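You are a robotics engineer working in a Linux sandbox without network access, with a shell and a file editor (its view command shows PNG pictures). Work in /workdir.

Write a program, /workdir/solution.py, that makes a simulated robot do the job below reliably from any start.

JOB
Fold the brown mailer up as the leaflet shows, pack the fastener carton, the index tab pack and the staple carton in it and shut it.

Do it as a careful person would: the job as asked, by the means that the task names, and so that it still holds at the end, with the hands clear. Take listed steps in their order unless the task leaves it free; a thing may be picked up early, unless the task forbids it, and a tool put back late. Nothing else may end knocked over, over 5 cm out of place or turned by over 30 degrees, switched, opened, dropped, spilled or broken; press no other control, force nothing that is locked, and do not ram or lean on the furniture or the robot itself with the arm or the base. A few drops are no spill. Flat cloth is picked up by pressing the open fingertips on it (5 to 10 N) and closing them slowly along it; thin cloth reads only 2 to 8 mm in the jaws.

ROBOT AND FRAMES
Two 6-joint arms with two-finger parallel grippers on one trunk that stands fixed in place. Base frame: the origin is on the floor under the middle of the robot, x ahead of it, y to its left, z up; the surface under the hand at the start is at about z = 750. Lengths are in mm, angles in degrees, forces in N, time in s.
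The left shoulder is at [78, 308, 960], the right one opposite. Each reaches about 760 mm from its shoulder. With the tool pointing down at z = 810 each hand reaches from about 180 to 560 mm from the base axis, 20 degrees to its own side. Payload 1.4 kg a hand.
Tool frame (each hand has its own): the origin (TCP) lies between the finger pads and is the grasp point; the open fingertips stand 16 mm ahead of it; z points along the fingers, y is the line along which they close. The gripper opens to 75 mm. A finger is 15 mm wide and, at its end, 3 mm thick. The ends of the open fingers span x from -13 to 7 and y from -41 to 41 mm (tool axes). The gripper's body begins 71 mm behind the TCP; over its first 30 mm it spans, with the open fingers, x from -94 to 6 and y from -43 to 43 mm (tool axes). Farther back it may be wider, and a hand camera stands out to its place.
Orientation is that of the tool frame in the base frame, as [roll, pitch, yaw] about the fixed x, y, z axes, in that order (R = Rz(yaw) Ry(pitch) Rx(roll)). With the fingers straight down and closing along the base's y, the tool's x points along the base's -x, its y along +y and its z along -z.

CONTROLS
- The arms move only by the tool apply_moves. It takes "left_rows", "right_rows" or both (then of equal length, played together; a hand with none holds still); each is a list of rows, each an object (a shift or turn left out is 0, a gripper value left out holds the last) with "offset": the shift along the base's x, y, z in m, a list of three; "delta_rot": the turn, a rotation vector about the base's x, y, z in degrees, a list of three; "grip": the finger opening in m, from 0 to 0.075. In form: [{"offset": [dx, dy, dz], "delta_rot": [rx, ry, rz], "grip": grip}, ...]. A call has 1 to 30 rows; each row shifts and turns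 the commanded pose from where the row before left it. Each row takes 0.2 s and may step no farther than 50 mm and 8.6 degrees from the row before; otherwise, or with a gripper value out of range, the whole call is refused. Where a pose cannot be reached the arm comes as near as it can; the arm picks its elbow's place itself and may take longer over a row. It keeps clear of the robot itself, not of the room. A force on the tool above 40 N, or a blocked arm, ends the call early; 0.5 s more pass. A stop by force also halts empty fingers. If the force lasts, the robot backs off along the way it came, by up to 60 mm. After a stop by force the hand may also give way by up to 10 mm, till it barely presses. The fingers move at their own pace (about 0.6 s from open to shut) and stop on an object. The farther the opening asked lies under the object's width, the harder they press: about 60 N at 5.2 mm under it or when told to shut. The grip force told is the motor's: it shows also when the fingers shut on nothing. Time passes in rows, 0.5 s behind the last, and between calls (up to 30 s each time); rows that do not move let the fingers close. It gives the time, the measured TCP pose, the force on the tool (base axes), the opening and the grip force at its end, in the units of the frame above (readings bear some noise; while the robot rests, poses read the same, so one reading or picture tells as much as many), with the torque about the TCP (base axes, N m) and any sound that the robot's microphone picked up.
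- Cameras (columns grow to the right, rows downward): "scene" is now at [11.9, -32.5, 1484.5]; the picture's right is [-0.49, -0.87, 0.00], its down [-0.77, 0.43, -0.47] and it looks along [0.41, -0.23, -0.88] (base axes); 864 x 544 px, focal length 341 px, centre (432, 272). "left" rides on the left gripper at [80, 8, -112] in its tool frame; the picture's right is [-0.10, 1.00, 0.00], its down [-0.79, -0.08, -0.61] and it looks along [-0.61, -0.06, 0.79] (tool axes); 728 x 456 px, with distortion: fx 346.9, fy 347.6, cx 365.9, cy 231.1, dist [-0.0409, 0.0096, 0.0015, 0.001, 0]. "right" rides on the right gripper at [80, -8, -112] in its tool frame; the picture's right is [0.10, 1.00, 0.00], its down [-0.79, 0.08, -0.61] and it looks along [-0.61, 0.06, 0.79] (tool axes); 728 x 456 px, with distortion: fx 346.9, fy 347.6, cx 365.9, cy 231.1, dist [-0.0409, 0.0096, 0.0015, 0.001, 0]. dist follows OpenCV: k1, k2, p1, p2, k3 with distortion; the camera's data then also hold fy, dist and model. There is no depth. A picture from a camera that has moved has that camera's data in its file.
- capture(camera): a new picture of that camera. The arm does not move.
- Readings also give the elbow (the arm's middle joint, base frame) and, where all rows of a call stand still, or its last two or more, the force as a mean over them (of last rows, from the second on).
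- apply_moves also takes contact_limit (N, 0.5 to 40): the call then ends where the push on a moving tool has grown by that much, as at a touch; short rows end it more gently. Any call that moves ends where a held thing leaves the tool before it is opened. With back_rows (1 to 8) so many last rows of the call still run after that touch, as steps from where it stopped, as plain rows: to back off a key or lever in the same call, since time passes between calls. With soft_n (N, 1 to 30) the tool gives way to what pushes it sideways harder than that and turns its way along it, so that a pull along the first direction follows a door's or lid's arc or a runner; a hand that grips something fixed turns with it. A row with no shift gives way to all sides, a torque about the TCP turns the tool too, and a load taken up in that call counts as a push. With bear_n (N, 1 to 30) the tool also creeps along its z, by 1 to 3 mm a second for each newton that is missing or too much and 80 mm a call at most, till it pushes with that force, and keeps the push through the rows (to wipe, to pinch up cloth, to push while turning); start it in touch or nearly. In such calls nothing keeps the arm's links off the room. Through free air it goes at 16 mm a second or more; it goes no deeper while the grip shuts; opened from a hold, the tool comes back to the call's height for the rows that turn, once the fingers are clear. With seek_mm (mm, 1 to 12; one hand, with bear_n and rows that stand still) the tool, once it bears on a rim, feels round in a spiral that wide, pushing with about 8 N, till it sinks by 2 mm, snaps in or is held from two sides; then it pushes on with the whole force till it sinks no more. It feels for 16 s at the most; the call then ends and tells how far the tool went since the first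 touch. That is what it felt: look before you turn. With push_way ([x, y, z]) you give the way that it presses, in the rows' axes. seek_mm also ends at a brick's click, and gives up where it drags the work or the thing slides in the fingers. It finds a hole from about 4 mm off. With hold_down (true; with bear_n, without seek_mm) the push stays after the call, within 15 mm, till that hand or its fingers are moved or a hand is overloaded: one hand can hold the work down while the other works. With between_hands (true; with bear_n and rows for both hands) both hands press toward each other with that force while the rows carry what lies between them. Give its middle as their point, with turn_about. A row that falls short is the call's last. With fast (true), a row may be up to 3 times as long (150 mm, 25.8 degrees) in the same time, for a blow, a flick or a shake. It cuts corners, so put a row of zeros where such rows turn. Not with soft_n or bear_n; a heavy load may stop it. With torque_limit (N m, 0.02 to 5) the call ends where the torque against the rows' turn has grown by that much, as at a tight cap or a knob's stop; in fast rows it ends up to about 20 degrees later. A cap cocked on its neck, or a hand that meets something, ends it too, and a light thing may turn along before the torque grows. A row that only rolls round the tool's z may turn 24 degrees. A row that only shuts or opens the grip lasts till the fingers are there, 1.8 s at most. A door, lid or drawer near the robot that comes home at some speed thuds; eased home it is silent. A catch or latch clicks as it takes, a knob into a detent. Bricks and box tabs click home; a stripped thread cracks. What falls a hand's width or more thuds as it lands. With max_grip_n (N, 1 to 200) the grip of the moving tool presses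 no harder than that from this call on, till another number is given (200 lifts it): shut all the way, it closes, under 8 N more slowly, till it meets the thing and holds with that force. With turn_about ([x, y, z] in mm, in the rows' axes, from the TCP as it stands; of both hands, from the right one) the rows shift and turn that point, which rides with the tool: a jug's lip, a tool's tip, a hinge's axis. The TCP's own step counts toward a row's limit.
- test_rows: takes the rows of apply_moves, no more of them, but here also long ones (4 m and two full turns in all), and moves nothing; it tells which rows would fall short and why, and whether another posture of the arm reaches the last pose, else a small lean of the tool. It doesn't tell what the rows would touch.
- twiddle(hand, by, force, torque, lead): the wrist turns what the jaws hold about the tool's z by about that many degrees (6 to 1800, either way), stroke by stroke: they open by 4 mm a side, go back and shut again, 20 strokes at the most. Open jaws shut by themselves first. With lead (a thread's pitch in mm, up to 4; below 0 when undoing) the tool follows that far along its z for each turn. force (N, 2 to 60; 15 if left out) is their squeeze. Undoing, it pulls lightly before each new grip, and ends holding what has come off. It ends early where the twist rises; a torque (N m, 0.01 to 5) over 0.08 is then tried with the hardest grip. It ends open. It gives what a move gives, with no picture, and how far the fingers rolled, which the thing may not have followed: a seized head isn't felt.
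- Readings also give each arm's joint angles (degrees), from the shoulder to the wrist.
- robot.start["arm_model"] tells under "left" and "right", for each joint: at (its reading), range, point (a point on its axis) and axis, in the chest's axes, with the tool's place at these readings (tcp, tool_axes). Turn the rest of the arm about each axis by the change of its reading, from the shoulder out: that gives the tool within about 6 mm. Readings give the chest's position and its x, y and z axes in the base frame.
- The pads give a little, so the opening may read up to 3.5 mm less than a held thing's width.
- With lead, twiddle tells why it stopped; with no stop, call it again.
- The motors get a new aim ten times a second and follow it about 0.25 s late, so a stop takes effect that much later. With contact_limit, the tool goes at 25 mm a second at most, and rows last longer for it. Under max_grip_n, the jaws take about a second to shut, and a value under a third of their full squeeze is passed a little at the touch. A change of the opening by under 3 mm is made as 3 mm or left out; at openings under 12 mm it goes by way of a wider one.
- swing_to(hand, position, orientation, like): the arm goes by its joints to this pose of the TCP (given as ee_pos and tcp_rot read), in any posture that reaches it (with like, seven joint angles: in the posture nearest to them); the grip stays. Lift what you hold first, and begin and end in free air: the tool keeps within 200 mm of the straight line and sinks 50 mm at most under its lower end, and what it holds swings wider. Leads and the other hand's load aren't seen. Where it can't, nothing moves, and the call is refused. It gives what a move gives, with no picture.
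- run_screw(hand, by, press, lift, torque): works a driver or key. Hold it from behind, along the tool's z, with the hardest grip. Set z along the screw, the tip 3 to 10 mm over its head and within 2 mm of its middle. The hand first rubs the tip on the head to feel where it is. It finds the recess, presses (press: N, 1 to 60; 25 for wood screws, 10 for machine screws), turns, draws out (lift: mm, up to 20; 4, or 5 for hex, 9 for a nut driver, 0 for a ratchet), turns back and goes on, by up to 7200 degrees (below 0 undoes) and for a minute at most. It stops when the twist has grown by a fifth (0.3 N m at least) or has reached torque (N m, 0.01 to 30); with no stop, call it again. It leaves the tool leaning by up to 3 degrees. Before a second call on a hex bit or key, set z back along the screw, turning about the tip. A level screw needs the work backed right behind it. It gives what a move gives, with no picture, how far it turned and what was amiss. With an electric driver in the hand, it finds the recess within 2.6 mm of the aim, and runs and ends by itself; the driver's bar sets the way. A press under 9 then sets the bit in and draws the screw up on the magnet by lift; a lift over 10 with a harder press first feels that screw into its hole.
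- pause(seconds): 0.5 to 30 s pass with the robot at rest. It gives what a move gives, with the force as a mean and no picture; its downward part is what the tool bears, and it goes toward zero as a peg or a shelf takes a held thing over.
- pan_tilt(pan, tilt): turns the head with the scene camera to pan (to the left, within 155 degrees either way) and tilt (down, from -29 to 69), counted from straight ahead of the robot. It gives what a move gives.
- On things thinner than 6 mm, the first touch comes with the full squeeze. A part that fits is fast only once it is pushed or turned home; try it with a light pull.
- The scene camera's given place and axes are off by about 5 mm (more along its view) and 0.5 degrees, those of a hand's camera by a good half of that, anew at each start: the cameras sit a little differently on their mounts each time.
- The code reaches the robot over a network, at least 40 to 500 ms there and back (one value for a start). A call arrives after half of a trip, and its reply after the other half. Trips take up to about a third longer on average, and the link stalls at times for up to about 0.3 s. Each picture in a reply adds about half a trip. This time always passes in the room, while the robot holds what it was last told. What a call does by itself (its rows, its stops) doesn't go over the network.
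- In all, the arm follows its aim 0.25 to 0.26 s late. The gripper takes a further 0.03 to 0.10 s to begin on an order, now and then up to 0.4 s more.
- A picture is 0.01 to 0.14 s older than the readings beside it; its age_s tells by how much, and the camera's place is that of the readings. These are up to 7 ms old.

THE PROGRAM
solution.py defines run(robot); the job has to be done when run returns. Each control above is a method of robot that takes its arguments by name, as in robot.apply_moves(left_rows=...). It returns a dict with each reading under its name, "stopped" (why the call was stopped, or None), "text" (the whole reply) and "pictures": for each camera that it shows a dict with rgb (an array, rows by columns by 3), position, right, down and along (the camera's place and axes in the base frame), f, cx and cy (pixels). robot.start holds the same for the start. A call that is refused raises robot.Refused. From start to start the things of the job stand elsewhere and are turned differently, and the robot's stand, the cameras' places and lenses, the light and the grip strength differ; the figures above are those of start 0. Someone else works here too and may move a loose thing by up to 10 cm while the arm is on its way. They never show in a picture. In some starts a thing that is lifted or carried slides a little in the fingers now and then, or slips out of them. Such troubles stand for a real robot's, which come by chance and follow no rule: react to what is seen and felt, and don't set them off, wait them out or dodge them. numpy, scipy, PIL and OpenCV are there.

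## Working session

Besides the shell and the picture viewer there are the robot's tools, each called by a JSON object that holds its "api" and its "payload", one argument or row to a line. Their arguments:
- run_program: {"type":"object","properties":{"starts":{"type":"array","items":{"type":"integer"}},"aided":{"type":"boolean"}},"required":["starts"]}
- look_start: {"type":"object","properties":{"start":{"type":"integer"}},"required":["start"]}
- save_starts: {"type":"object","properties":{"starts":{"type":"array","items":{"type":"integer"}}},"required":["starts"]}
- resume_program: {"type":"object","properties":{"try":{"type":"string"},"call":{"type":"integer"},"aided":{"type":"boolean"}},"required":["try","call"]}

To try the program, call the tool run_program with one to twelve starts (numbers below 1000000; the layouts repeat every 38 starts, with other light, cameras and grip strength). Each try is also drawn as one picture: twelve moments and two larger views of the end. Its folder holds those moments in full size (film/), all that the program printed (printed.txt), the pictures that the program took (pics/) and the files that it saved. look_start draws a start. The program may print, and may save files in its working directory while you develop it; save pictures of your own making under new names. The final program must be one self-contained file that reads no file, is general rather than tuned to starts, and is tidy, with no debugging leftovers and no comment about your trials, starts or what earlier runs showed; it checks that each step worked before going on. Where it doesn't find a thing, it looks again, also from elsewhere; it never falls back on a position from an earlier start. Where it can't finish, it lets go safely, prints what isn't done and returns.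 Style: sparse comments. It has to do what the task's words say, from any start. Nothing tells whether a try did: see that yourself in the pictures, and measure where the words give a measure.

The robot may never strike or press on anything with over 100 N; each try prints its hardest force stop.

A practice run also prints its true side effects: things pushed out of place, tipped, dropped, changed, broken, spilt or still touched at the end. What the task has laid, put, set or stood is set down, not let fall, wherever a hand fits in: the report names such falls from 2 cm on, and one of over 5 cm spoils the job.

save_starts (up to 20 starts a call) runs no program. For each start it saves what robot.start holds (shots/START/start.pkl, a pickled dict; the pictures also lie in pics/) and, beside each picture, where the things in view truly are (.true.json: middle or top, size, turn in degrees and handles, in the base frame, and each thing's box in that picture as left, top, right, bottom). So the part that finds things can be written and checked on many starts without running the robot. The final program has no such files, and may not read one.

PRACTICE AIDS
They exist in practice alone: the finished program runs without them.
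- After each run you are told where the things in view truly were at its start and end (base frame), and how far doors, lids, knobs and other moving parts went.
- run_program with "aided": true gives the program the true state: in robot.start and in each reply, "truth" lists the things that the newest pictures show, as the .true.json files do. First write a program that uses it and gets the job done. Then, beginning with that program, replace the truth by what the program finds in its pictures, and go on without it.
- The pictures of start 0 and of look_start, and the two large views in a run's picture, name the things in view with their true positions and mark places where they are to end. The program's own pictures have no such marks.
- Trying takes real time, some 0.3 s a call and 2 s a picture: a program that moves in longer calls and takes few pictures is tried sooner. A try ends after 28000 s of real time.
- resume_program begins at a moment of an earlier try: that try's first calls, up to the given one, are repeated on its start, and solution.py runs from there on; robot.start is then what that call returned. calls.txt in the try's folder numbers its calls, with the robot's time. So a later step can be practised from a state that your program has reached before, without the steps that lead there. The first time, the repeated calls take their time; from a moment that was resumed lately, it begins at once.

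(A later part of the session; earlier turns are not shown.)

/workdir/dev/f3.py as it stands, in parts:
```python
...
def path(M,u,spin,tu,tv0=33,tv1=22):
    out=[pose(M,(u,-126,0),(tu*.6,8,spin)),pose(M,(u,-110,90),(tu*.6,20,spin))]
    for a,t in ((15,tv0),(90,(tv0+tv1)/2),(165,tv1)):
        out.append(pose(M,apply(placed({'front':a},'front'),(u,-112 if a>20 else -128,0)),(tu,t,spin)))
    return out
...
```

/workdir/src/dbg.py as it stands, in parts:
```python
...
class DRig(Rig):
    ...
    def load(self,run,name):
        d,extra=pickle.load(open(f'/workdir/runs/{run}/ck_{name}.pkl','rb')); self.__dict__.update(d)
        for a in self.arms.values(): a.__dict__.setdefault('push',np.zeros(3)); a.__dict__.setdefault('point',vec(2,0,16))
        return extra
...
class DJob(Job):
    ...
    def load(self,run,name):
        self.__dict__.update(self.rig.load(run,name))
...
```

```bash
cd /workdir; cat src/c_cam.py; cat src/dbg.py; cat dev/g
```

```text
from b_box import *


# ---------------------------------------------------------------- pictures

def sample(img, uv, border=None):
    shape = uv.shape[:-1]
    uv = uv.reshape(1, -1, 2) if uv.ndim == 2 else uv
    how = dict(borderMode=cv2.BORDER_REPLICATE) if border is None else dict(borderValue=border)
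    out = cv2.remap(img, uv.astype(np.float32), None, cv2.INTER_LINEAR, **how)
    return out.reshape(shape + img.shape[2:])


class View:
    """A picture with its camera; T is the best known pose, told the one that the robot gave."""

    def __init__(self, name, data):
        self.name = name
        self.rgb = data['rgb']
        self.h, self.w = self.rgb.shape[:2]
        u, _, vt = np.linalg.svd(np.array([data['right'], data['down'], data['along']], float).T)
        self.T = self.told = frame(data['position'], u @ vt)
        self.f = vec(data['f'], data.get('fy', data['f']))
        self.centre = vec(data['cx'], data['cy'])
        self.dist = vec(*data.get('dist', [0] * 5))
        self.soft = cv2.GaussianBlur(self.rgb.astype(np.float32), (0, 0), 0.7)
        self.hidden = np.zeros((self.h, self.w), np.float32)

    def project(self, P, T=None):
        T = self.T if T is None else T
        c = (P - T[:3, 3]) @ T[:3, :3]
        z = np.maximum(c[..., 2], 1e-3)
        x, y = c[..., 0] / z, c[..., 1] / z
        k1, k2, p1, p2, k3 = self.dist
        r2 = np.minimum(x * x + y * y, 3)
        k = 1 + r2 * (k1 + r2 * (k2 + r2 * k3))
        xy = np.stack([x * k + 2 * p1 * x * y + p2 * (r2 + 2 * x * x),
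                       y * k + p1 * (r2 + 2 * y * y) + 2 * p2 * x * y], -1)
        return np.clip(xy * self.f + self.centre, -9000, 9000)

    def on_level(self, uv, z):
        K = np.array([[self.f[0], 0, self.centre[0]], [0, self.f[1], self.centre[1]], [0, 0, 1]])
        n = cv2.undistortPoints(np.asarray(uv, float).reshape(-1, 1, 2), K, self.dist).reshape(-1, 2)
        d = np.c_[n, np.ones(len(n))] @ self.T[:3, :3].T
        return self.T[:3, 3] + d * ((z - self.T[2, 3]) / d[:, 2:])

    def shows(self, uv):
        inside = (uv > 3).all(-1) & (uv < (self.w - 4, self.h - 4)).all(-1)
        return inside & (sample(self.hidden, uv) < .5)

    def hide(self, solids, grow, T=None):
        mask = np.zeros((self.h, self.w), np.uint8)
        for P in solids:
            cv2.fillConvexPoly(mask, cv2.convexHull(self.project(P, T).astype(np.int32)), 1)
        mask = cv2.dilate(mask, np.ones((2 * grow + 1,) * 2, np.uint8))
        self.hidden = np.maximum(self.hidden, mask)

    def from_above(self, T, us, vs):
        """The picture laid out on the plane of the frame T; rows run along vs."""
        U, V = np.meshgrid(us, vs)
        return sample(self.soft, self.project(apply(T, np.stack([U, V, 0 * U], -1))), 0)

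    def colour_at(self, P):
        uv = self.project(P)
        uv = uv[self.shows(uv)]
        if len(uv) < 5:
            raise Trouble('the mailer is out of sight')
        return np.median(sample(self.soft, uv), 0)

    def likeness(self, colour, shaded=False):
        """How much each pixel looks like the card; in shade it is darker and warmer."""
        d = np.log(self.soft + 6) - np.log(colour + 6).astype(np.float32)
        light = d.mean(-1)
        tint = d - light[..., None]
        like = np.exp(-(tint ** 2).sum(-1) / (2 * .13 ** 2)) * np.clip((light + 1.1) / .6, 0, 1)
        if shaded:
            warm = np.exp(-((tint - (.13, 0, -.13)) ** 2).sum(-1) / (2 * .09 ** 2))
            like = np.maximum(like, warm * np.interp(light, (-1.55, -1.25, -.6, -.3), (0, 1, 1, 0)))
        return like.astype(np.float32)

    def learn_card(self, colour):
        self.log, self.like = np.log(self.soft + 6), self.likeness(colour, shaded=True)


# ---------------------------------------------------------------- the flat blank

NOTCH = arc((0, -126.2), 10, 90, 0) + [(89, -126.2)]
SLOTS = [[(84.5, v), (84.5, v + 22), (88.3, v + 22), (88.3, v), (84.5, v)] for v in (19.5, -41.5)]
RIM = [NOTCH, [(u, -v) for u, v in EAR[:0:-1]], [(145, -59), (162, -59)],
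       [(164, -54.5), (234.5, -52.5), (234.5, -43)], [(234.5, -18), (234.5, 18)],
       [(234.5, 43), (234.5, 52.5), (164, 54.5)], [(162, 59), (145, 59)], EAR[1:], WING[1:], [(78, 242)] + FLAP[1:] + [(0, 299.9)]]


def edge_points(chains, step=4):
    """Points along the right half's cut edges and their mirror images, with outward normals."""
    points, normals = [], []
    for chain in chains:
        for a, b in zip(np.array(chain[:-1], float), np.array(chain[1:], float)):
            n = max(1, round(np.linalg.norm(b - a) / step))
            t = unit(b - a)
            for k in range(n):
                p = a + (b - a) * (k + .5) / n
                for s in (1, -1):
                    points.append((s * p[0], p[1], CARD))
                    normals.append((s * t[1], -t[0], 0))
    return np.array(points), np.array(normals)


BLANK_EDGE, BLANK_NORMAL = edge_points(RIM + SLOTS)
BLANK_FACE = np.array([(u, v, CARD) for u in range(-70, 71, 10) for v in range(-100, 220, 10)], float)


def spot_blank(view):
    """Rough pose of the flat blank, by its outline in a top view of the desk."""
    step = 4.
    xs, ys = np.arange(-150, 1100, step), np.arange(-850, 700, step)
    top = view.from_above(flat(0, 0, 0, TABLE + CARD), xs, ys)
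    light = np.log(top[..., 1] + top[..., 2] + 12)
    n = 85
    best = (-np.inf,)
    for yaw in np.arange(-180, 180, 3.):
        stencil = np.zeros((2 * n + 1,) * 2, np.float32)
        for s in (1, -1):
            ij = np.rint((BLANK_EDGE - 6 * s * BLANK_NORMAL) @ rz(yaw).T / step).astype(int) + n
            np.add.at(stencil, (ij[:, 1], ij[:, 0]), s)
        score = cv2.matchTemplate(light, stencil, cv2.TM_CCORR)
        j, i = np.unravel_index(score.argmax(), score.shape)
        best = max(best, (score[j, i], xs[i + n], ys[j + n], yaw))
    return flat(*best[1:])


def swing_onto_blank(view, M, like, span=72):
    """Turns a camera's pose till the blank's outline roughly covers what the picture shows."""
    like = np.where(view.hidden > 0, np.nan, cv2.GaussianBlur(like, (0, 0), 3)).astype(np.float32)
    steps = np.arange(-span, span + 1, 4.)
    shifts = np.stack(np.meshgrid(steps, steps), -1).reshape(-1, 1, 2)
    inner, outer = (apply(M, (BLANK_EDGE + s * BLANK_NORMAL)[::3]) for s in (-4, 4))
    best = (-np.inf,)
    for roll in (-5, -2.5, 0, 2.5, 5):
        T = view.T @ frame(R=rz(roll))
        a, b = (sample(like, view.project(P, T)[None] + shifts, np.nan) for P in (inner, outer))
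        score = np.nansum(a - b, 1)
        best = max(best, (score.max(), roll, *shifts[score.argmax(), 0]))
    _, roll, du, dv = best
    tilt = np.degrees(vec(.9 * dv, -.85 * du, 0) / view.f[0])
    return view.T @ frame(R=rz(roll) @ from_rotvec(tilt))


def find_edges(view, like, colour, uv, normal, reach):
    """For each point, how far along its normal the card ends, and whether an end was seen."""
    s = np.arange(-reach - 2, reach + 2.1, .5)
    line = uv[:, None] + normal[:, None] * s[None, :, None]
    card, rgb = sample(like, line), sample(view.soft, line)
    strength = np.linalg.norm(rgb[:, 2:-6] - rgb[:, 6:-2], axis=-1) / np.linalg.norm(colour)
    strength *= np.clip(card[:, :-8] - .7 * card[:, 8:], 0, 1) * (sample(view.hidden, line)[:, 4:-4] < .5)
    s = s[4:-4]
    i, k = np.arange(len(uv)), np.argmax(strength * (1 - .4 * (s / reach) ** 2), 1)
    slope = np.linalg.norm(rgb[:, 3:-5] - rgb[:, 5:-3], axis=-1)
    w = np.maximum(slope - .5 * slope[i, k][:, None], 0) * (np.abs(s[None] - s[k][:, None]) <= 2)
    return (w * s).sum(1) / (w.sum(1) + 1e-9), (strength[i, k] > .06) & (k > 0) & (k < len(s) - 1)


def fit_blank(view, M, reaches, rough=False):
    """The camera's pose relative to the flat blank, and the share of its outline that agrees."""
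    colour = view.colour_at(apply(M, BLANK_FACE))
    like = view.likeness(colour)
    T = inv(M) @ (swing_onto_blank(view, M, like) if rough else view.T)
    for reach in reaches:
        uv = view.project(BLANK_EDGE, T)
        seen = view.shows(uv)
        if seen.sum() < 40:
            return T, 0.
        P, N, uv = BLANK_EDGE[seen], BLANK_NORMAL[seen], uv[seen]
        along = view.project(P + np.cross((0, 0, .5), N), T) - uv
        normal = along[:, ::-1] * (1, -1) / (np.linalg.norm(along, axis=1, keepdims=True) + 1e-9)
        normal *= np.sign((normal * (view.project(P + .5 * N, T) - uv)).sum(1, keepdims=True))
        d, found = find_edges(view, like, colour, uv, normal, reach)
        target = uv + normal * d[:, None]
        for _ in range(4):
            def miss(x):
                moved = frame(T[:3, 3] + x[:3], from_rotvec(x[3:]) @ T[:3, :3])
                return ((target - view.project(P, moved)) * normal).sum(1)
            r = miss(np.zeros(6))
            J = np.array([(r - miss(e)) / .05 for e in .05 * np.eye(6)]).T
            w = found / (1 + (r / max(.5, reach / 4)) ** 2)
            x = np.linalg.solve(J.T @ (J * w[:, None]) + np.diag([.02] * 3 + [.3] * 3), J.T @ (w * r))
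            T = frame(T[:3, 3] + x[:3], from_rotvec(x[3:]) @ T[:3, :3])
    return T, (found & (np.abs(r) < 1)).mean()


def find_fingertips(view, opening):
    """Where the two fingertips stand out against the card: (tool point, pixel) pairs."""
    mount = camera_mount(view.name)
    grey = view.soft.sum(-1)
    found = []
    for s in (1, -1):
        tip = vec(6, s * (opening / 2 + 1.5), 15.3)
        uv = view.project(tip, mount)
        u0, v0 = int(uv[0]) - 32, int(uv[1]) - 32
        patch = cv2.resize(grey[v0:v0 + 80, u0:u0 + 64], None, fx=4, fy=4, interpolation=cv2.INTER_CUBIC)
        bright, dark = np.percentile(patch, 70), np.percentile(patch[240:], 8)
        _, labels, stats, _ = cv2.connectedComponentsWithStats((patch < (bright + dark) / 2).astype(np.uint8))
        if bright < 1.6 * dark or len(stats) < 2:
            continue
        blob = labels == 1 + stats[1:, cv2.CC_STAT_AREA].argmax()
        top = np.flatnonzero(blob.any(1))[0]
        if top < 8 or top > 240 or not (16 < blob[top + 16].sum() < 64 and blob[top + 60].sum() < 130):
            continue
        u = np.nonzero(blob[top:top + 10])[1].mean()
        found.append((tip, vec(u0 + (u + .5) / 4 - .5, v0 + top / 4 - .5)))
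    return found


# ---------------------------------------------------------------- the mailer at any stage

def rims(step=5):
    """Points round each panel: owner, place, outward normal, and the panel whose crease it lies on."""
    found = []
    for k, (name, panel) in enumerate(PANELS.items()):
        for a, b, n in zip(*panel.sides()):
            count = round(np.linalg.norm(b - a) / step)
            for p in a + (b - a) * (np.arange(count)[:, None] + .5) / max(count, 1):
                crease = -1
                for j, (other, o) in enumerate(PANELS.items()):
                    on_line = o.outline[np.abs((o.outline - o.pivot[:2]) @ o.out[:2]) < .1] @ np.abs(o.out[1::-1])
                    if (name in (other, o.parent) and o.parent and abs((p - o.pivot[:2]) @ o.out[:2]) < .1
                            and on_line.min() < p @ np.abs(o.out[1::-1]) < on_line.max()):
                        crease = j
                found.append((k, *p, CARD / 2, *n, 0, crease))
    found = np.array(found)
    return found[:, 0].astype(int), found[:, 1:4], found[:, 4:7], found[:, 7].astype(int)


RIM_OWNER, RIM_POINT, RIM_NORMAL, RIM_CREASE = rims()
NAMES = list(PANELS)
SIDES = [panel.sides() for panel in PANELS.values()]


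def frames_of(M, folds):
    T = {None: M}
    for name, panel in PANELS.items():
        T[name] = T[panel.parent] @ panel.fold(folds.get(name, 0))
    return np.array([T[name] for name in NAMES])


def carried(F, P):
    return np.einsum('nij,nj->ni', F[:, :3, :3], P) + F[:, :3, 3]


def first_hit(F, eye, P):
    """The panel that the ray from the eye through each point meets first, or -1."""
    near, which = np.full(len(P), np.inf), np.full(len(P), -1)
    for k, (T, (A, _, N)) in enumerate(zip(F, SIDES)):
        o, d = apply(inv(T), eye), (P - eye) @ T[:3, :3]
        t = (np.copysign(CARD / 2, o[2]) + CARD / 2 - o[2]) / (d[:, 2] + 1e-9)
        inside = ((o[:2] + t[:, None] * d[:, :2]) @ N.T < (A * N).sum(1) + .6).all(1)
        hit = inside & (t > 0) & (t < near)
        near[hit], which[hit] = t[hit], k
    return which


class Edges:
    """The mailer's edges that should show in a picture."""

    def __init__(self, view, M, folds, only=None):
        F, eye = frames_of(M, folds), view.T[:3, 3]
        bent = np.array([abs(folds.get(name, 0)) > 30 for name in NAMES] + [True])
        keep = bent[RIM_CREASE] & (True if only is None else np.isin(RIM_OWNER, [NAMES.index(n) for n in only]))
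        owner, local, outward = RIM_OWNER[keep], RIM_POINT[keep], RIM_NORMAL[keep]
        P, face = carried(F[owner], local), F[owner, :3, 2]
        out = np.einsum('nij,nj->ni', F[owner, :3, :3], outward)
        ray = (P - eye) / np.linalg.norm(P - eye, axis=1, keepdims=True)
        across = np.cross(ray, np.cross(face, out))
        across *= np.sign((across * out).sum(1, keepdims=True)) / (np.linalg.norm(across, axis=1, keepdims=True) + 1e-9)
        lift = CARD / 2 * np.sign((across * face).sum(1))
        P, local = P + lift[:, None] * face, local + lift[:, None] * (0, 0, 1)
        pixel = np.linalg.norm(P - eye, axis=1, keepdims=True) / view.f[0]
        own = first_hit(F, eye, P - (CARD + pixel) * across) == owner
        beyond = first_hit(F, eye, P + (1.5 + 2 * pixel) * across)
        alike = (beyond >= 0) & (np.abs((F[beyond, :3, 2] * face).sum(1)) > .94)
        uv = view.project(P)
        keep = own & ~alike & view.shows(uv)
        self.owner, self.local, self.uv, self.clear = owner[keep], local[keep], uv[keep], beyond[keep] < 0
        along = view.project(P + .5 * np.cross(face, out))[keep] - self.uv
        self.normal = along[:, ::-1] * (1, -1) / (np.linalg.norm(along, axis=1, keepdims=True) + 1e-9)
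        self.normal *= np.sign((self.normal * (view.project(P + across)[keep] - self.uv)).sum(1, keepdims=True))
        self.view = view

    def strength(self, s):
        """How much each point's surroundings, s pixels farther out, look like the card's edge."""
        view = self.view
        line = self.uv[:, None] + self.normal[:, None] * np.asarray(s, float)[None, :, None]
        step = self.normal[:, None]
        a, b = sample(view.log, line - step), sample(view.log, line + step)
        inside, outside = sample(view.like, line - 2 * step), sample(view.like, line + 2 * step)
        cut = np.linalg.norm(a - b, axis=-1) * (sample(view.hidden, line) < .5)
        return cut * np.where(self.clear[:, None], np.clip(inside - .7 * outside, 0, 1), inside * outside)

    def find(self, reach):
        s = np.arange(-reach - 1, reach + 1.1, .5)
        e = self.strength(s)
        i, k = np.arange(len(e)), np.argmax(e * (1 - .4 * (s / reach) ** 2), 1)
        w = np.maximum(e - .6 * e[i, k][:, None], 0) * (np.abs(s[None] - s[k][:, None]) <= 2)
        self.target = self.uv + self.normal * ((w * s).sum(1) / (w.sum(1) + 1e-9))[:, None]
        self.found = (e[i, k] > .05) & (k > 0) & (k < len(s) - 1)

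    def miss(self, F):
        return ((self.target - self.view.project(carried(F[self.owner], self.local))) * self.normal).sum(1)

    def score(self):
        return (np.clip(self.strength((-.7, 0, .7)).max(1) / .15, 0, 1) - .4).sum() if len(self.uv) else 0


def family(name):
    return [name] + [n for child, panel in PANELS.items() if panel.parent == name for n in family(child)]


def fit_mailer(view, M, folds, loose, reaches=(8, 6, 4, 3, 2)):
    """Fits the mailer's place and the folds named in loose to a picture; also gives the share of edges that agree."""
    spread = vec(8, 8, 4, *[6] * len(loose))

    def state(x):
        return M @ frame((x[0], x[1], 0), rz(x[2])), {**folds, **{n: folds[n] + d for n, d in zip(loose, x[3:])}}

    x = 0 * spread
    for reach in reaches:
        edges = Edges(view, *state(x))
        if not len(edges.uv):
            raise Trouble('the mailer is out of sight')
        edges.find(reach)
        r = edges.miss(frames_of(*state(x)))
        J = np.array([(r - edges.miss(frames_of(*state(x + d)))) / .05 for d in .05 * np.eye(len(x))]).T
        step = 0 * x
        for _ in range(4):
            w = edges.found / (1 + ((r - J @ step) / max(.5, reach / 4)) ** 2)
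            step = np.linalg.solve(J.T @ (J * w[:, None]) + np.diag(spread ** -2), J.T @ (w * r) - x / spread ** 2)
        x = x + step
    return *state(x), (edges.found & (np.abs(r - J @ step) < 1)).mean()


def seek_mailer(view, M, folds):
    """Rough place of a mailer that has been moved, by its outline."""
    edges = Edges(view, M, folds)
    P = carried(frames_of(np.eye(4), folds)[edges.owner], edges.local)[edges.clear][::2]
    across, like = 3 * edges.normal[edges.clear][::2], cv2.GaussianBlur(view.like, (0, 0), 2)
    steps = np.arange(-140, 141, 7.)
    shifts = np.array([[(x, y, 0)] for x in steps for y in steps])
    best = (-np.inf,)
    for turn in range(-32, 33, 4):
        uv = view.project(apply(M @ frame(R=rz(turn)), P) + shifts)
        score = (sample(like, uv - across) - sample(like, uv + across)).sum(1)
        best = max(best, (score.max(), turn, score.argmax()))
    return shifted(M @ frame(R=rz(best[1])), shifts[best[2], 0])


def guesses(name):
    """The ways that a fold may lie, with those that go along with it."""
    if name == 'back':
        return [{'base': a * tipped, 'back': a} for tipped, most in ((0, 100), (1, 45)) for a in range(0, most, 3)]
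    if name == 'lid':
        return [{'lid': a, 'flap': np.interp(a, (70, 84), (63, 90))} for a in range(-9, 100, 3)]
    return [{name: a} for a in range(-39, 125, 3)]


# ---------------------------------------------------------------- the goods

# Each carton's size, and sums of red, green and blue that are positive for its colour.
GOODS = {'fastener carton': ((100, 42, 17), [(-.5, -.5, .76), (0, -1, .9)]),
         'index tab pack': ((85, 45, 16), [(-1.5, 2.23, -1), (1, -.88, 0)]),
         'staple carton': ((65, 38, 16), [(-1, .86, 0), (0, .93, -1)])}
BOARD = 8
COMPASS = np.array([(cosd(a), sind(a)) for a in range(0, 360, 10)])


def corners(size):
    return np.array([(a * size[0] / 2, b * size[1] / 2, c * size[2]) for a in (-1, 1) for b in (-1, 1) for c in (0, 1)])


def find_carton(view, name, level, near, within):
    """The frame of a lying carton's underside, by the outline of its colour; None where it doesn't show."""
    size, tests = GOODS[name]
    mask = (view.soft @ np.transpose(tests) > 2).all(-1) & (view.hidden < .5)
    mask = cv2.morphologyEx(mask.astype(np.uint8), cv2.MORPH_OPEN, np.ones((2, 2), np.uint8))
    glare = (view.soft[..., 2] > 140) & (view.soft[..., 2] > .88 * view.soft[..., 0])
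    best = (4.5, None)
    for joined in (mask, mask | glare):
        labels = cv2.connectedComponents(cv2.dilate(joined, np.ones((3, 3), np.uint8)))[1] * mask
        for k in 1 + np.flatnonzero(np.bincount(labels.ravel())[1:] > 40):
            hull = cv2.convexHull(np.argwhere(labels == k)[:, ::-1].astype(np.float32))[:, 0] - .5
            centre, (a, b), turn = cv2.minAreaRect(view.on_level(hull, level + size[2])[:, :2].astype(np.float32))
            farthest = hull[(hull @ COMPASS.T).argmax(0)]
            free = view.shows(farthest + 3 * COMPASS)
            if not (.7 < max(a, b) / size[0] < 1.6 and .6 < min(a, b) / size[1] < 2 and free.sum() > 20
                    and np.linalg.norm(np.subtract(centre, near)) < within):
                continue

            def miss(x):
                r = (view.project(apply(flat(*x, level), corners(size))) @ COMPASS.T).max(0) - (farthest * COMPASS).sum(1) - .5
                return np.where(r > 0, r / 2, r)[free]

            fit = least_squares(miss, (*centre, turn + 90 * (b > a)), loss='soft_l1', f_scale=.7)
            misfit = np.abs(fit.fun).mean() * np.linalg.norm(view.T[:3, 3] - (*centre, level)) / view.f[0]
            if misfit < best[0]:
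                best = (misfit, flat(*fit.x, level))
    return best[1]
import sys,pickle,os,time
from e_job import *
from PIL import Image
np.set_printoptions(precision=1,suppress=True,linewidth=200)
SHORT={'front wall':'F','back wall':'B','left front ear':'lfe','right front ear':'rfe','left back ear':'lbe','right back ear':'rbe','left outer wall':'lo','right outer wall':'ro','left wall top':'lt','right wall top':'rt','left inner wall':'li','right inner wall':'ri','lid':'L','left lid wing':'lw','right lid wing':'rw','tuck flap':'T'}
class DRig(Rig):
    n=0; now=0; watch=(); full=False; truth={}; quiet=False
    def call(self,name,**args):
        r=super().call(name,**args); self.n+=1; self.now=r.get('time_s',self.now)
        self.truth={t['name'].replace('brown mailer ',''):t for t in r.get('truth',[])}
        if name!='capture':
            odd=[l for l in r['text'].split('\n') if not l.startswith(('time_s','left_','right_','chest','head pan','left joints','right joints'))]
            if odd: print('   !!',self.n,*odd)
        return r
    def state(self):
        t=self.truth; m=t.get('brown mailer')
        s=' '.join(f"{v}={t[k]['now']:.1f}" for k,v in SHORT.items() if k in t and (min(abs(t[k]['now']),abs(t[k]['now']-90))>1.5 or self.full or (k in self.watch)))
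        return (f"M={m['centre'][0]:.0f},{m['centre'][1]:.0f},{m['centre'][2]:.0f} {m['yaw']:.0f} t{m['tilt']} " if m else '')+s
    def tell(self,tag,M=np.eye(4),hands=HANDS,cams=('scene',)):
        tr={}
        for c in cams:
            v=self.look(c); tr.update(self.truth); Image.fromarray(v.rgb).save(f'v_{self.n:03d}_{tag.replace(" ","_")}_{c}.jpg',quality=90)
        if cams: self.truth=tr
        s=''
        for h in hands:
            a=self.arms[h]; s+=f" {h[0]}: p={apply(inv(M),a.pose[:3,3])} e={M[:3,:3].T@(a.pose[:3,3]-a.goal[:3,3])} o={a.opening:.0f}"
        print(f'#{self.n} {self.now:.0f}s {tag}:',self.state(),s)
    def save(self,name,**extra):
        d={k:v for k,v in self.__dict__.items() if k!='robot'}
        pickle.dump((d,extra),open(f'ck_{name}.pkl','wb')); print(f'== checkpoint {name} at call {self.n}')
    def load(self,run,name):
        d,extra=pickle.load(open(f'/workdir/runs/{run}/ck_{name}.pkl','rb')); self.__dict__.update(d)
        for a in self.arms.values(): a.__dict__.setdefault('push',np.zeros(3)); a.__dict__.setdefault('point',vec(2,0,16))
        return extra
def begin():
    sys.stdout=open('out.txt','w',buffering=1)
def tool(p,z,y,at=(0,0,0)):
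    z=unit(z); y=unit(np.array(y,float)-z*(z@np.array(y,float))); R=np.c_[np.cross(y,z),y,z]
    return frame(np.array(p,float)-R@vec(*at),R)
def link_frames(hand,T):
    q=inverse(hand,T); R=rz(q[0]); p=SHOULDER+R@vec(20,0,0); F=[]
    for turn,link in ((q[1],(0,0,264)),(q[2]-90,(245,0,60)),(q[3],(74,0,0))):
        R=R@ry(turn); p=p+R@vec(*link); F.append(frame(p,R))
    F.append(frame(p,R@rz(90-q[4])))
    F=[MIRROR@f for f in F] if hand=='left' else F
    return np.array(F[:3]+[F[3]]+[T@MIRROR if hand=='left' else T])
_link,_sph=pickle.load(open('/workdir/dev/spheres.pkl','rb'))
def spheres(hand,T):
    f=link_frames(hand,T)[_link]; return np.einsum('kij,kj->ki',f[:,:3,:3],_sph[:,:3])+f[:,:3,3]
def clear(L,R):
    A,B=spheres('left',L),spheres('right',R)
    return (np.linalg.norm(A[:,None]-B[None],axis=-1)-_sph[:,3][:,None]-_sph[:,3][None]).min()
def room(hand,T):
    s=spheres(hand,T); r=_sph[:,3]; use=_link>=2
    box=np.hypot(np.maximum(s[:,0]-160,0),np.maximum(s[:,2]-885,0))-r
    cyl=np.hypot(s[:,0]-60,s[:,1]-(300 if hand=='left' else -300))-r-62
    return min(box[use].min(),cyl[use].min())

class DJob(Job):
    forces=False; errors=False
    first=0
    def steps(self): return super().steps()[self.first:]
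    def attempt(self,what,step,doubts):
        def wrapped():
            try: step()
            except Trouble as e:
                import traceback; print('TB',' < '.join(f'{f.name}:{f.lineno}' for f in traceback.extract_tb(e.__traceback__)[::-1])); raise
        ok=super().attempt(what,wrapped,doubts)
        if ok: self.mark(f's{[w for w,*_ in Job.steps(self)].index(what)+1}')
        return ok
    def note(self,tag,*cams,view=None):
        rig=self.rig; tr=dict(rig.truth)
        if view is not None:
            import copy; v=copy.copy(view); v.soft=v.log=v.like=None; v.hidden=v.hidden.astype(np.uint8)
            pickle.dump((v,rig.truth,self.M,dict(self.folds)),open(f'v_{rig.n:03d}_{tag.split()[0]}_scene.pkl','wb')); Image.fromarray(v.rgb).save(f'v_{rig.n:03d}_{tag.split()[0]}_scene.jpg',quality=90)
        for c in cams:
            v=rig.look(c); tr.update(rig.truth); Image.fromarray(v.rgb).save(f'v_{rig.n:03d}_{tag.split()[0]}_{c}.jpg',quality=90)
            v.soft=None; v.hidden=v.hidden.astype(np.uint8); pickle.dump((v,rig.truth,self.M,dict(self.folds)),open(f'v_{rig.n:03d}_{tag.split()[0]}_{c}.pkl','wb'))
        rig.truth=tr
        s=''
        for h in HANDS:
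            p=self.where(h)
            if np.hypot(*p[:2])<330 and p[2]<190: s+=f" {h[0].upper()}{p}"+(f"o{rig.arms[h].opening:.0f}")+(f" F{self.M[:3,:3].T@rig.arms[h].force}" if self.forces else '')+(f" e{p-apply(inv(self.M)@rig.arms[h].goal,rig.arms[h].point)} p{self.M[:3,:3].T@rig.arms[h].push}" if self.errors else '')
        print(f'#{rig.n} {rig.now:.0f}s {tag}:',rig.state(),s)
    def save(self,name):
        for v,_,_ in self.rig.tips: v.rgb=v.soft=v.hidden=None
        self.rig.save(name,**{k:v for k,v in self.__dict__.items() if k!='rig'})
    def load(self,run,name):
        self.__dict__.update(self.rig.load(run,name))
    def mark(self,name): self.save(name)
def start(robot,run=None,name=None):
    begin(); job=DJob(DRig(robot))
    if run: job.load(run,name); job.first=int(name[1:])
    return job

LONG={'front wall':'front','back wall':'back','lid':'lid','tuck flap':'flap'}
for _s in ('left','right'): LONG.update({f'{_s} front ear':f'{_s} front ear',f'{_s} back ear':f'{_s} back ear',f'{_s} outer wall':f'{_s} outer',f'{_s} wall top':f'{_s} top',f'{_s} inner wall':f'{_s} inner',f'{_s} lid wing':f'{_s} wing'})
def true_folds(t): return {v:t[k]['now'] for k,v in LONG.items() if k in t}
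def load_view(f):
    v,t,M,folds=pickle.load(open(f,'rb')); v.soft=cv2.GaussianBlur(v.rgb.astype(np.float32),(0,0),.7); v.hidden=v.hidden.astype(np.float32); return v,t,M,folds
def overlay(v,M,folds,z=3,pad=25):
    e=Edges(v,M,folds); e.find(2); lo=np.maximum(e.uv.min(0)-pad,0).astype(int); hi=(e.uv.max(0)+pad).astype(int)
    im=cv2.resize(v.rgb[lo[1]:hi[1],lo[0]:hi[0]],None,fx=z,fy=z,interpolation=cv2.INTER_CUBIC); r=np.abs(e.miss(frames_of(M,folds)))
    for p,f,d,c in zip(e.uv,e.found,r,e.clear): cv2.circle(im,tuple(((p-lo+.5)*z).astype(int)),1,((0,255,0) if c else (0,255,255)) if f and d<1 else (255,0,0),-1)
    return im
def sheet(ims,cols=3,file='/workdir/dev/v.png',w=None):
    w=w or 1400//cols; ims=[cv2.resize(i,(w,int(i.shape[0]*w/i.shape[1])),interpolation=cv2.INTER_AREA) for i in ims]; h=max(i.shape[0] for i in ims)
    W=np.zeros((h*((len(ims)+cols-1)//cols),w*cols,3),np.uint8)
    for k,i in enumerate(ims): W[k//cols*h:k//cols*h+i.shape[0],k%cols*w:(k%cols+1)*w]=i
    Image.fromarray(W).save(file)
#!/bin/bash
# g RUNPREFIX START from to : lines of a run's log between two call numbers
awk -v a=$3 -v b=$4 '{n=0; if ($1 ~ /^#/) n=substr($1,2)+0; else if ($1=="!!") n=$2+0; if (n>=a && n<=b) print}' /workdir/runs/$1_start$2/out.txt | sed -E 's/ (F|B|lfe|rfe|lbe|rbe|lo|ro|lt|rt|li|ri)=(89|90)\.[0-9]//g; s/; the commanded pose is now the measured one//; s/  +/ /g' | cut -c1-${W:-230}
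```

```bash
cd /workdir; for s in 74; do grep -n "checkpoint s14" -A75 runs/062_start$s/out.txt | cut -c1-220 | sed -E 's/ (F|B|lfe|rfe|lbe|rbe|lo|ro|lt|rt|li|ri)=(8[0-9]|9[0-9])\.[0-9]//g'; done
```

```text
201:== checkpoint s14 at call 534
202-#537 1051s located [ 395.5 -101.7] -82.2 lid=2.7 0.37: M=385,-92,751 -80 t0 rw=99.7  R[ 52.2 -59.4  43.1]o2
203-#542 1063s located [ 395.2 -102.1] -82.2 lid=2.5 flap=54.0 0.46: M=385,-92,751 -80 t0 rw=99.7 T=57.4 
204-#545 1074s above: M=385,-92,751 -80 t0 lw=97.0 rw=99.7 T=57.4 
205-#547 1077s pushed: M=385,-92,751 -80 t0 L=4.6 lw=97.0 rw=99.7 T=104.8  L[  0.9  50.9 161.6]o70
206-#548 1078s lid 5.0 -0.6 -11.4: M=385,-92,751 -80 t0 L=11.8 lw=97.0 rw=99.7 T=109.2  L[ -1.4  24.3 152.5]o45
207-#549 1079s lid 11.0 -1.0 -6.7: M=385,-92,751 -80 t0 L=11.7 lw=97.0 rw=99.7 T=111.4  L[ -4.2  20.2 150.4]o45
208-#550 1080s lid 17.0 -0.9 1.2: M=385,-92,751 -80 t0 L=11.4 lw=97.0 rw=99.7 T=114.6  L[ -4.8  19.2 149.2]o45
209-#551 1081s lid 23.0 -0.6 5.9: M=385,-92,751 -80 t0 L=14.2 lw=97.0 rw=99.7 T=114.6  L[ -5.2  14.4 148.1]o45
210-#552 1082s lid 29.0 -0.2 9.0: M=385,-92,751 -80 t0 L=18.1 lw=97.0 rw=99.7 T=114.6  L[ -5.    8.6 145.3]o45
211-#559 1094s lid 35.0 0.3 8.9: M=385,-92,751 -80 t0 L=24.1 lw=97.0 rw=99.7 T=114.6  L[ -4.9   0.8 139.6]o45 R[31.  60.  25.7]o0
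212-#560 1095s lid 41.0 0.8 8.0: M=385,-92,751 -80 t0 L=30.5 lw=97.0 rw=99.7 T=114.6  L[ -4.6  -6.8 132.5]o45 R[30.9 59.9 25.7]o0
213-#561 1096s lid 47.0 0.5 -3.8: M=387,-93,751 -80 t0 L=45.1 lw=97.0 rw=99.6 T=114.6  L[ -3.4 -15.8 113.3]o45 R[30.7 61.4 25.7]o0
214-#562 1097s lid 53.0 0.1 -5.6: M=387,-93,751 -80 t0 L=52.1 lw=97.0 rw=99.6 T=114.6  L[ -3.  -20.5 103.4]o45 R[30.6 61.4 25.8]o0
215-#563 1098s lid 59.0 -0.4 -6.0: M=388,-93,751 -81 t0 L=58.7 lw=97.0 rw=99.6 T=114.6  L[ -3.1 -22.6  94.1]o45 R[30.6 62.  25.7]o0
216-#564 1099s lid 65.0 -1.0 -6.3: M=388,-93,751 -81 t0 L=64.6 lw=97.0 rw=99.6 T=114.6  L[ -2.7 -25.5  85.3]o45 R[30.6 62.  25.5]o0
217-#565 1099s entered: M=388,-93,751 -81 t0 L=64.6 lw=97.0 rw=99.6 T=114.6  L[ -2.7 -25.5  85.3]o45 R[30.6 62.  25.5]o0
218-#567 1101s tucked: M=387,-94,751 -80 t0 L=71.7 lw=97.0 rw=99.6 T=68.3  L[  3.6 -47.1  82.7]o60 R[30.5 62.2 25.6]o0
219-#568 1103s down: M=387,-94,751 -80 t0 L=84.7 lw=97.0 rw=99.6 T=60.5  L[  0.6 -48.3  64.2]o60 R[30.4 62.  25.7]o0
220-#570 1104s pressed: M=387,-94,751 -80 t0 L=85.2 lw=97.0 rw=99.6 T=58.3  L[  0.2 -47.9  62.3]o60 R[30.3 62.  25.7]o0
221-#575 1115s located [ 394.6 -102.2] -81.9 lid=52.6 flap=51.4 0.57: M=388,-94,751 -81 t0 L=49.7 rw=99.6 T=65.0 
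222-TB check:216 < shut_lid:900 < wrapped:65
223-Trouble with shutting the lid: the lid is not folded far enough.
224-#576 1115s trouble: M=388,-94,751 -81 t0 L=49.7 rw=99.6 T=65.0 
225-#577 1115s located [ 394.7 -102.3] -82.0 lid=52.6 flap=51.4 0.58: M=388,-94,751 -81 t0 L=49.7 rw=99.6 T=65.0 
226-#578 1115s located [ 395.6 -102.7] -81.6 lid=53.3 flap=60.0 0.59: M=388,-94,751 -81 t0 L=49.7 rw=99.6 T=65.0 
227-#583 1129s above: M=388,-94,751 -81 t0 L=49.7 lw=96.9 rw=99.6 T=65.0  L[  1.7 -53.9 165.2]o70
228-#585 1133s pushed: M=406,-91,751 -82 t0 L=66.3 lw=96.9 rw=99.6 T=69.4  L[  3.8  -0.8 135.1]o70
229-#592 1144s lid 59.0 -1.1 -13.3: M=409,-59,752 -77 t0 L=71.7 lw=96.9 rw=99.5 T=76.2  L[ -8.7 -22.   86.4]o45 R[32.3 88.5 69.5]o0
230-#593 1145s lid 65.0 -1.7 -6.6: M=409,-59,752 -77 t0 L=73.4 lw=96.9 rw=99.5 T=79.3  L[ -7.4 -21.3  84.2]o45 R[32.2 88.6 69.5]o0
231-#594 1145s entered: M=409,-59,752 -77 t0 L=73.4 lw=96.9 rw=99.5 T=79.3  L[ -7.4 -21.3  84.2]o45 R[32.2 88.6 69.5]o0
232-#596 1148s tucked: M=409,-59,751 -77 t0 L=80.9 lw=96.9 rw=99.5 T=68.0  L[ -2.9 -47.9  76.4]o60 R[32.3 88.  69.5]o0
233-#597 1150s down: M=409,-59,751 -77 t0 L=85.3 lw=96.9 rw=99.5 T=58.7  L[  2.1 -46.8  65.4]o60 R[32.3 87.5 69.5]o0
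234-#599 1150s pressed: M=409,-59,751 -77 t0 L=86.1 lw=96.9 rw=99.5 T=55.1  L[  1.3 -46.8  62.6]o60 R[32.  87.2 69.6]o0
235-#604 1162s located [414.9 -83.6] -86.8 lid=57.3 flap=52.3 0.66: M=404,-73,751 -85 t0 L=52.8 rw=99.5 T=59.2 
236-TB check:216 < shut_lid:900 < wrapped:65
237-Trouble with shutting the lid: the lid is not folded far enough.
238-#605 1162s trouble: M=404,-73,751 -85 t0 L=52.8 rw=99.5 T=59.2 
239-#606 1162s located [414.8 -83.9] -86.9 lid=57.2 flap=52.1 0.68: M=404,-73,751 -85 t0 L=52.8 rw=99.5 T=59.2 
240-#607 1162s located [414.9 -84. ] -86.8 lid=57.7 0.63: M=404,-73,751 -85 t0 L=52.8 rw=99.5 T=59.2 
241-#614 1178s pinched front: M=431,-19,751 -84 t0 L=52.1 lw=96.8 rw=99.4 T=59.4  R[ 36.  -27.6  67.6]o0
242-TB pinch:267 < hold_box:329 < shut_lid:839 < wrapped:65
243-Trouble with shutting the lid: the front is not between the fingers.
244-#615 1178s trouble: M=431,-19,751 -84 t0 L=52.1 lw=96.8 rw=99.4 T=59.4  R[ 36.  -27.6  67.6]o0
245-#620 1189s located [434.8 -47.9] -87.6 lid=53.9 flap=63.6 0.62: M=423,-35,751 -86 t0 rw=99.3 T=59.4 
246-#621 1189s located [434.5 -47.8] -87.7 lid=53.7 0.69: M=423,-35,751 -86 t0 rw=99.3 T=59.4 
247-#628 1204s pinched front: M=452,25,751 -82 t0 L=51.3 rw=99.2 T=59.4  R[ 68.  -90.4   3.5]o0
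248-TB pinch:267 < hold_box:329 < shut_lid:839 < wrapped:65
249-Trouble with shutting the lid: the front is not between the fingers.
250-#629 1204s trouble: M=452,25,751 -82 t0 L=51.3 rw=99.2 T=59.4  R[ 68.  -90.4   3.5]o0
251-Not done: shutting the lid.
```

```bash
cd /workdir; for s in 75; do grep -n "checkpoint s10" -A60 runs/062_start$s/out.txt | cut -c1-220 | sed -E 's/ (lfe|rfe|lbe|rbe|lo|ro|lt|rt|li|ri)=(8[0-9]|9[0-9])\.[0-9]//g'; done
```

```text
247:== checkpoint s10 at call 597
248-#598 1161s located [ 374.1 -130.9] -70.9 lid=1.0 0.63: M=372,-129,751 -70 t0 lt=79.4 
249-#603 1169s carton [595.4  94.4 758. ] 87.8 [593.2 107.5 758. ] 93.9: M=372,-129,751 -70 t0 lt=79.4 
250-#609 1174s hover  [593.5 105.3 758. ] 95.0: M=372,-129,751 -70 t0 lt=79.4  L[-157.2  283.4   34. ]o56
251-#610 1176s sunk 5.4: M=372,-129,751 -70 t0 lt=79.4  L[-154.9  285.1    5.1]o56
252-#612 1183s gripped 0.0: M=372,-129,751 -70 t0 lt=79.4  L[-151.3  290.    22.2]o0
253-#618 1190s carton [593.2 107.5 758. ] 93.9 [591.6 105.4 758. ] 95.0: M=372,-129,751 -70 t0 lt=79.4 
254-#624 1195s hover  [593.9 104.2 758. ] 94.4: M=372,-129,751 -70 t0 lt=79.4  L[-156.9  282.    36. ]o56
255-#625 1198s sunk 9.3: M=372,-129,751 -70 t0 lt=79.4  L[-156.4  282.2    1.2]o56
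256-#627 1204s gripped 0.0: M=372,-129,751 -70 t0 lt=79.4  L[-151.5  290.9   22. ]o0
257-#633 1212s carton [591.6 105.4 758. ] 95.0 [592.8 106.  758. ] 93.7: M=372,-129,751 -70 t0 lt=79.4 
258-#639 1217s hover  [594.1 104.5 758. ] 94.9: M=372,-129,751 -70 t0 lt=79.4  L[-159.5  279.2   39.2]o56
259-#640 1219s sunk 9.7: M=372,-129,751 -70 t0 lt=79.4  L[-156.2  282.     0.8]o56
260-#642 1226s gripped 0.0: M=372,-129,751 -70 t0 lt=79.4  L[-150.6  289.4   19.6]o0
261-#648 1233s carton [592.8 106.  758. ] 93.7 [597.1 105.8 758. ] 96.8: M=372,-129,751 -70 t0 lt=79.4 
262-#654 1238s hover  [598.9 104.  758. ] 97.4: M=372,-129,751 -70 t0 lt=79.4  L[-157.9  284.    31.4]o56
263-#655 1240s sunk 9.4: M=372,-129,751 -70 t0 lt=79.4  L[-155.9  286.8    1.1]o56
264-#657 1245s gripped 36.9: M=372,-129,751 -70 t0 lt=79.4 
265-#659 1247s located [ 374.  -130.9] -70.8  0.63: M=372,-129,751 -70 t0 lt=79.4 
266-#661 1253s located [ 374.4 -130. ] -70.8  0.45: M=372,-129,751 -70 t0 lt=79.4  L[ -5.9   3.5 103.9]o37
267-#666 1258s over 36.9: M=372,-129,751 -70 t0 lt=79.4  L[ -6.7   2.  105.7]o37
268-   !! 667 stopped in row 5 (left hand): the held thing left the tool; the commanded pose is now the measured one
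269-#672 1267s down: M=372,-129,751 -70 t0 lt=79.4  L[-1.7  0.1 47.6]o0
270-== checkpoint s11 at call 675
271-#676 1279s located [ 375.1 -131.1] -70.8 lid=1.5 0.53: M=372,-129,751 -70 t0 lt=79.4 
272-#683 1294s pinched front: M=409,-174,752 -66 t0 lt=79.4  L[-29.8 -45.4  71.6]o0
273-TB pinch:267 < hold_box:329 < crease_wing:776 < <lambda>:937 < wrapped:65
274-Trouble with the right wing: the front is not between the fingers.
275-#684 1294s trouble: M=409,-174,752 -66 t0 lt=79.4  L[-29.8 -45.4  71.6]o0
276-#689 1305s located [ 404.4 -172.7] -68.1 right wing=1.6 0.58: M=401,-171,751 -67 t0 lt=79.4 
277-#690 1305s located [ 404.2 -172.8] -68.1 lid=1.2 0.58: M=401,-171,751 -67 t0 lt=79.4 
278-#697 1321s pinched front: M=440,-216,751 -64 t0 lt=79.4  L[-26.7 -46.8  72.6]o0
279-TB pinch:267 < hold_box:329 < crease_wing:776 < <lambda>:937 < wrapped:65
280-Trouble with the right wing: the front is not between the fingers.
281-#698 1321s trouble: M=440,-216,751 -64 t0 lt=79.4  L[-26.7 -46.8  72.6]o0
282-#703 1331s located [ 435.3 -215.6] -64.7 right wing=2.2 0.56: M=433,-214,751 -64 t0 lt=79.4 
283-#704 1331s located [ 435.9 -215.3] -64.6 lid=2.0 0.59: M=433,-214,751 -64 t0 lt=79.4 
284-#711 1347s pinched front: M=470,-256,751 -61 t0 lt=79.5  L[-29.9 -48.9  71.6]o0
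285-TB pinch:267 < hold_box:329 < crease_wing:776 < <lambda>:937 < wrapped:65
286-Trouble with the right wing: the front is not between the fingers.
287-#712 1347s trouble: M=470,-256,751 -61 t0 lt=79.5  L[-29.9 -48.9  71.6]o0
288-#717 1358s located [ 466.6 -255.6] -61.9 right wing=2.7 0.60: M=465,-254,751 -61 t0 
289-#718 1358s located [ 466.9 -255.4] -61.9 lid=2.4 0.61: M=465,-254,751 -61 t0 
290-#725 1374s pinched front: M=502,-301,752 -61 t0  L[-37.1 -55.8  66.2]o0
291-TB pinch:267 < hold_box:329 < crease_wing:776 < <lambda>:937 < wrapped:65
292-Trouble with the right wing: the front is not between the fingers.
293-#726 1374s trouble: M=502,-301,752 -61 t0  L[-37.1 -55.8  66.2]o0
294-Not done: the right wing, the tuck flap, the left wing, shutting the lid.
```

```bash
cd /workdir; cat > /tmp/l.py <<'E'
import sys,pickle,glob; sys.path.insert(0,'/workdir/src')
from dbg import *
np.set_printoptions(precision=2)
for s in (75,74,66):
  print(s)
  for k in (1,3,6,8,9,10,11,12,14):
    try: d,e=pickle.load(open(f'runs/062_start{s}/ck_s{k}.pkl','rb'))
    except Exception: continue
    print(k,*[f"{h[0]} {d['arms'][h].lag[1]} {d['arms'][h].lag[-1]}" for h in HANDS])
E
python3 /tmp/l.py; grep -h -E "sunk|gripped" runs/062_start*/out.txt | grep "L\[" | sed -E 's/M=.* L\[/L[/' | head -60
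```

```text
75
1 l [0.26 1.68 0.79 1.15 0.89 0.75] [0.51 1.51 1.42 1.03 0.87 1.12] r [0.37 1.13 0.98 1.18 0.96 0.69] [0.43 1.51 1.15 1.37 0.82 0.84]
3 l [-0.15  1.09  0.76  1.19  0.92  0.57] [0.55 1.66 1.2  1.64 1.05 1.  ] r [0.24 1.25 0.86 1.28 0.98 1.02] [0.49 1.46 1.26 1.21 0.87 0.96]
6 l [0.63 1.13 1.91 1.1  1.41 0.98] [0.43 1.78 0.17 1.76 0.94 0.99] r [0.29 1.76 0.74 1.   1.13 1.11] [0.23 1.2  1.43 1.67 1.01 0.85]
8 l [0.32 1.07 1.55 1.53 1.36 0.82] [0.44 1.72 0.76 1.9  0.82 0.96] r [0.23 1.53 1.01 1.47 1.09 0.84] [0.38 2.17 1.55 1.81 0.94 0.75]
9 l [0.41 0.95 1.09 0.97 1.25 1.03] [0.38 1.76 0.67 2.59 0.72 0.88] r [0.23 1.38 1.01 1.38 1.01 0.84] [0.34 2.17 1.49 1.81 0.94 0.75]
10 l [0.6  1.06 2.04 0.67 1.25 0.88] [0.29 2.4  1.13 2.28 1.01 0.79] r [0.23 1.38 1.01 1.38 1.01 0.84] [0.34 2.17 1.49 1.81 0.94 0.75]
11 l [0.38 1.35 2.65 1.32 1.26 1.21] [0.2  3.65 1.01 2.22 0.79 1.11] r [0.23 1.38 1.01 1.38 1.01 0.84] [0.34 2.17 1.49 1.81 0.94 0.75]
74
1 l [0.36 1.29 0.74 1.05 0.73 0.85] [0.49 1.34 0.75 1.25 0.71 0.94] r [0.3  1.04 0.97 0.92 0.91 0.54] [0.62 1.29 1.24 1.18 0.9  1.1 ]
3 l [0.24 1.39 0.49 1.51 0.8  0.84] [0.42 1.46 1.25 1.86 0.83 0.77] r [0.12 1.34 0.68 1.02 0.99 0.6 ] [0.61 1.04 1.4  1.23 0.82 1.18]
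6 l [0.33 1.85 0.54 1.82 0.93 0.87] [0.26 1.33 1.79 1.42 0.86 0.77] r [0.21 1.33 0.6  0.95 0.98 0.8 ] [0.48 1.15 1.12 0.86 0.82 1.12]
8 l [0.16 1.65 0.8  1.51 0.78 1.03] [0.2  2.17 1.8  1.48 0.76 0.69] r [0.37 1.01 0.86 0.95 1.04 1.6 ] [0.6  1.95 0.92 1.39 1.05 0.73]
9 l [0.16 1.26 0.28 1.48 0.75 1.37] [0.4  2.44 1.9  1.9  1.1  0.86] r [0.37 0.84 0.86 0.98 0.93 1.42] [0.73 1.95 0.86 1.39 1.05 0.73]
10 l [0.28 1.49 0.58 1.85 0.65 1.32] [0.49 2.39 2.36 1.53 1.25 0.86] r [0.37 0.84 0.86 0.98 0.93 1.42] [0.73 1.95 0.86 1.39 1.05 0.73]
11 l [0.31 1.74 0.77 1.65 0.73 1.42] [0.52 2.41 2.36 1.91 0.93 0.8 ] r [0.37 0.84 0.86 0.98 0.93 1.42] [0.73 1.95 0.86 1.39 1.05 0.73]
12 l [0.05 1.29 0.49 1.55 0.5  1.34] [0.65 2.41 1.87 1.52 1.16 0.75] r [0.58 1.02 1.22 0.97 0.96 1.48] [0.72 1.9  1.03 1.45 1.09 0.91]
14 l [0.34 1.67 0.02 1.73 0.79 1.37] [0.42 2.05 2.07 1.22 1.24 0.73] r [0.72 1.03 0.85 0.97 1.17 1.16] [0.72 1.72 1.1  0.98 1.06 1.08]
66
1 l [0.38 1.91 0.78 1.18 0.61 0.78] [0.29 1.55 1.79 1.02 0.8  0.99] r [0.3  1.05 0.78 1.23 1.1  0.62] [0.55 1.32 1.36 1.28 1.1  1.11]
3 l [0.38 1.76 0.58 1.35 0.62 1.12] [0.49 1.32 1.57 2.12 1.   0.91] r [0.28 1.26 0.52 1.12 1.14 0.93] [0.37 1.09 1.64 1.21 1.08 0.98]
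6 l [0.26 2.01 0.64 1.3  0.68 1.09] [0.39 1.19 1.78 1.93 0.99 0.99] r [0.39 1.49 0.46 1.36 1.2  1.22] [0.29 0.93 1.96 1.38 1.26 0.92]
8 l [0.4  1.88 0.49 1.15 0.67 1.14] [0.37 1.23 1.67 2.11 1.03 0.92] r [0.5  1.56 0.21 1.61 1.09 0.95] [0.49 1.82 2.27 1.1  1.21 0.91]
9 l [0.26 0.98 0.95 1.39 0.75 1.26] [0.52 2.37 1.5  2.43 1.23 0.77] r [0.5  1.42 0.21 1.53 1.08 0.87] [0.4  1.82 2.12 1.1  1.21 0.91]
10 l [0.08 0.98 1.07 1.15 1.02 1.27] [0.52 2.95 1.28 1.91 1.   0.77] r [0.5  1.42 0.21 1.53 1.08 0.87] [0.4  1.82 2.12 1.1  1.21 0.91]
11 l [0.08 1.32 1.07 1.33 0.98 1.4 ] [0.76 3.08 2.01 2.31 1.11 0.89] r [0.5  1.42 0.21 1.53 1.08 0.87] [0.4  1.82 2.12 1.1  1.21 0.91]
12 l [0.21 1.1  0.9  1.92 0.88 1.36] [0.89 2.84 1.64 1.89 1.29 0.93] r [0.41 1.32 0.29 1.67 1.07 1.08] [0.35 1.53 1.83 1.18 1.34 1.3 ]
14 l [0.28 1.16 0.71 1.33 1.21 1.72] [0.57 2.24 1.57 1.92 1.28 0.69] r [0.28 0.78 0.57 1.91 1.   0.78] [0.78 1.26 1.43 1.48 1.75 1.63]
#336 727s sunk 4.4: L[-228.    44.8    6.1]o60
#338 732s gripped 41.6: L[-228.    46.     8.9]o42
#367 783s sunk 4.8: L[-199.9  128.1    5.7]o63
#369 788s gripped 44.2: L[-201.4  126.9    9.7]o44
#396 837s sunk 5.4: L[-179.2  206.2    5.1]o56
#398 842s gripped 37.3: L[-181.   205.8    8.9]o37
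#407 858s sunk 7.0: L[-258.6   93.5    3.5]o60
#409 863s gripped 41.1: L[-259.3   91.9    6.2]o41
#438 913s sunk 7.5: L[-244.5  151.     3. ]o63
#440 918s gripped 43.8: L[-245.8  150.8    8.6]o44
#470 968s sunk 7.8: L[-221.5  225.9    2.7]o56
#472 973s gripped 36.9: L[-221.1  229.8   12.8]o37
#423 798s sunk 4.5: L[-257.2   72.5    6. ]o60
#425 802s gripped 41.3: L[-257.9   71.9    9. ]o41
#455 845s sunk 4.6: L[-249.7  132.     5.9]o63
#457 849s gripped 44.1: L[-249.2  132.1   10.5]o44
#487 892s sunk 5.1: L[-227.3  210.7    5.4]o56
#489 896s gripped 37.1: L[-227.   211.8   12.5]o37
#431 877s sunk 6.9: L[-272.8   56.5    3.6]o60
#433 882s gripped 41.3: L[-271.1   57.9    8.7]o41
#476 943s sunk 7.1: L[-268.    75.7    3.4]o63
#478 948s gripped 43.9: L[-268.1   74.5    8.6]o44
#506 993s sunk 7.9: L[-213.9  219.3    2.6]o56
#508 998s gripped 37.1: L[-212.8  221.1    9.4]o37
#420 835s sunk 5.4: L[-249.2  211.8    5.1]o56
#422 840s gripped 37.0: L[-248.   213.9   13.9]o37
#383 756s sunk 5.9: L[-221.1   61.6    4.6]o60
#385 760s gripped 41.2: L[-219.8   64.4   10.8]o41
#410 800s sunk 5.1: L[-192.5  148.     5.4]o63
#412 805s gripped 43.8: L[-190.4  150.1   15.9]o44
#442 851s sunk 5.4: L[-166.8  222.9    5.1]o56
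#444 856s gripped 36.8: L[-160.9  230.7   18.5]o37
#547 1075s sunk 7.7: L[-210.3  127.7    2.8]o60
#549 1079s gripped 41.5: L[-212.5  124.6    4. ]o42
#578 1125s sunk 8.8: L[-185.5  205.6    1.7]o63
#580 1129s gripped 44.0: L[-184.6  207.4    7.4]o44
#610 1176s sunk 5.4: L[-154.9  285.1    5.1]o56
#612 1183s gripped 0.0: L[-151.3  290.    22.2]o0
#625 1198s sunk 9.3: L[-156.4  282.2    1.2]o56
#627 1204s gripped 0.0: L[-151.5  290.9   22. ]o0
#640 1219s sunk 9.7: L[-156.2  282.     0.8]o56
#642 1226s gripped 0.0: L[-150.6  289.4   19.6]o0
#655 1240s sunk 9.4: L[-155.9  286.8    1.1]o56
```

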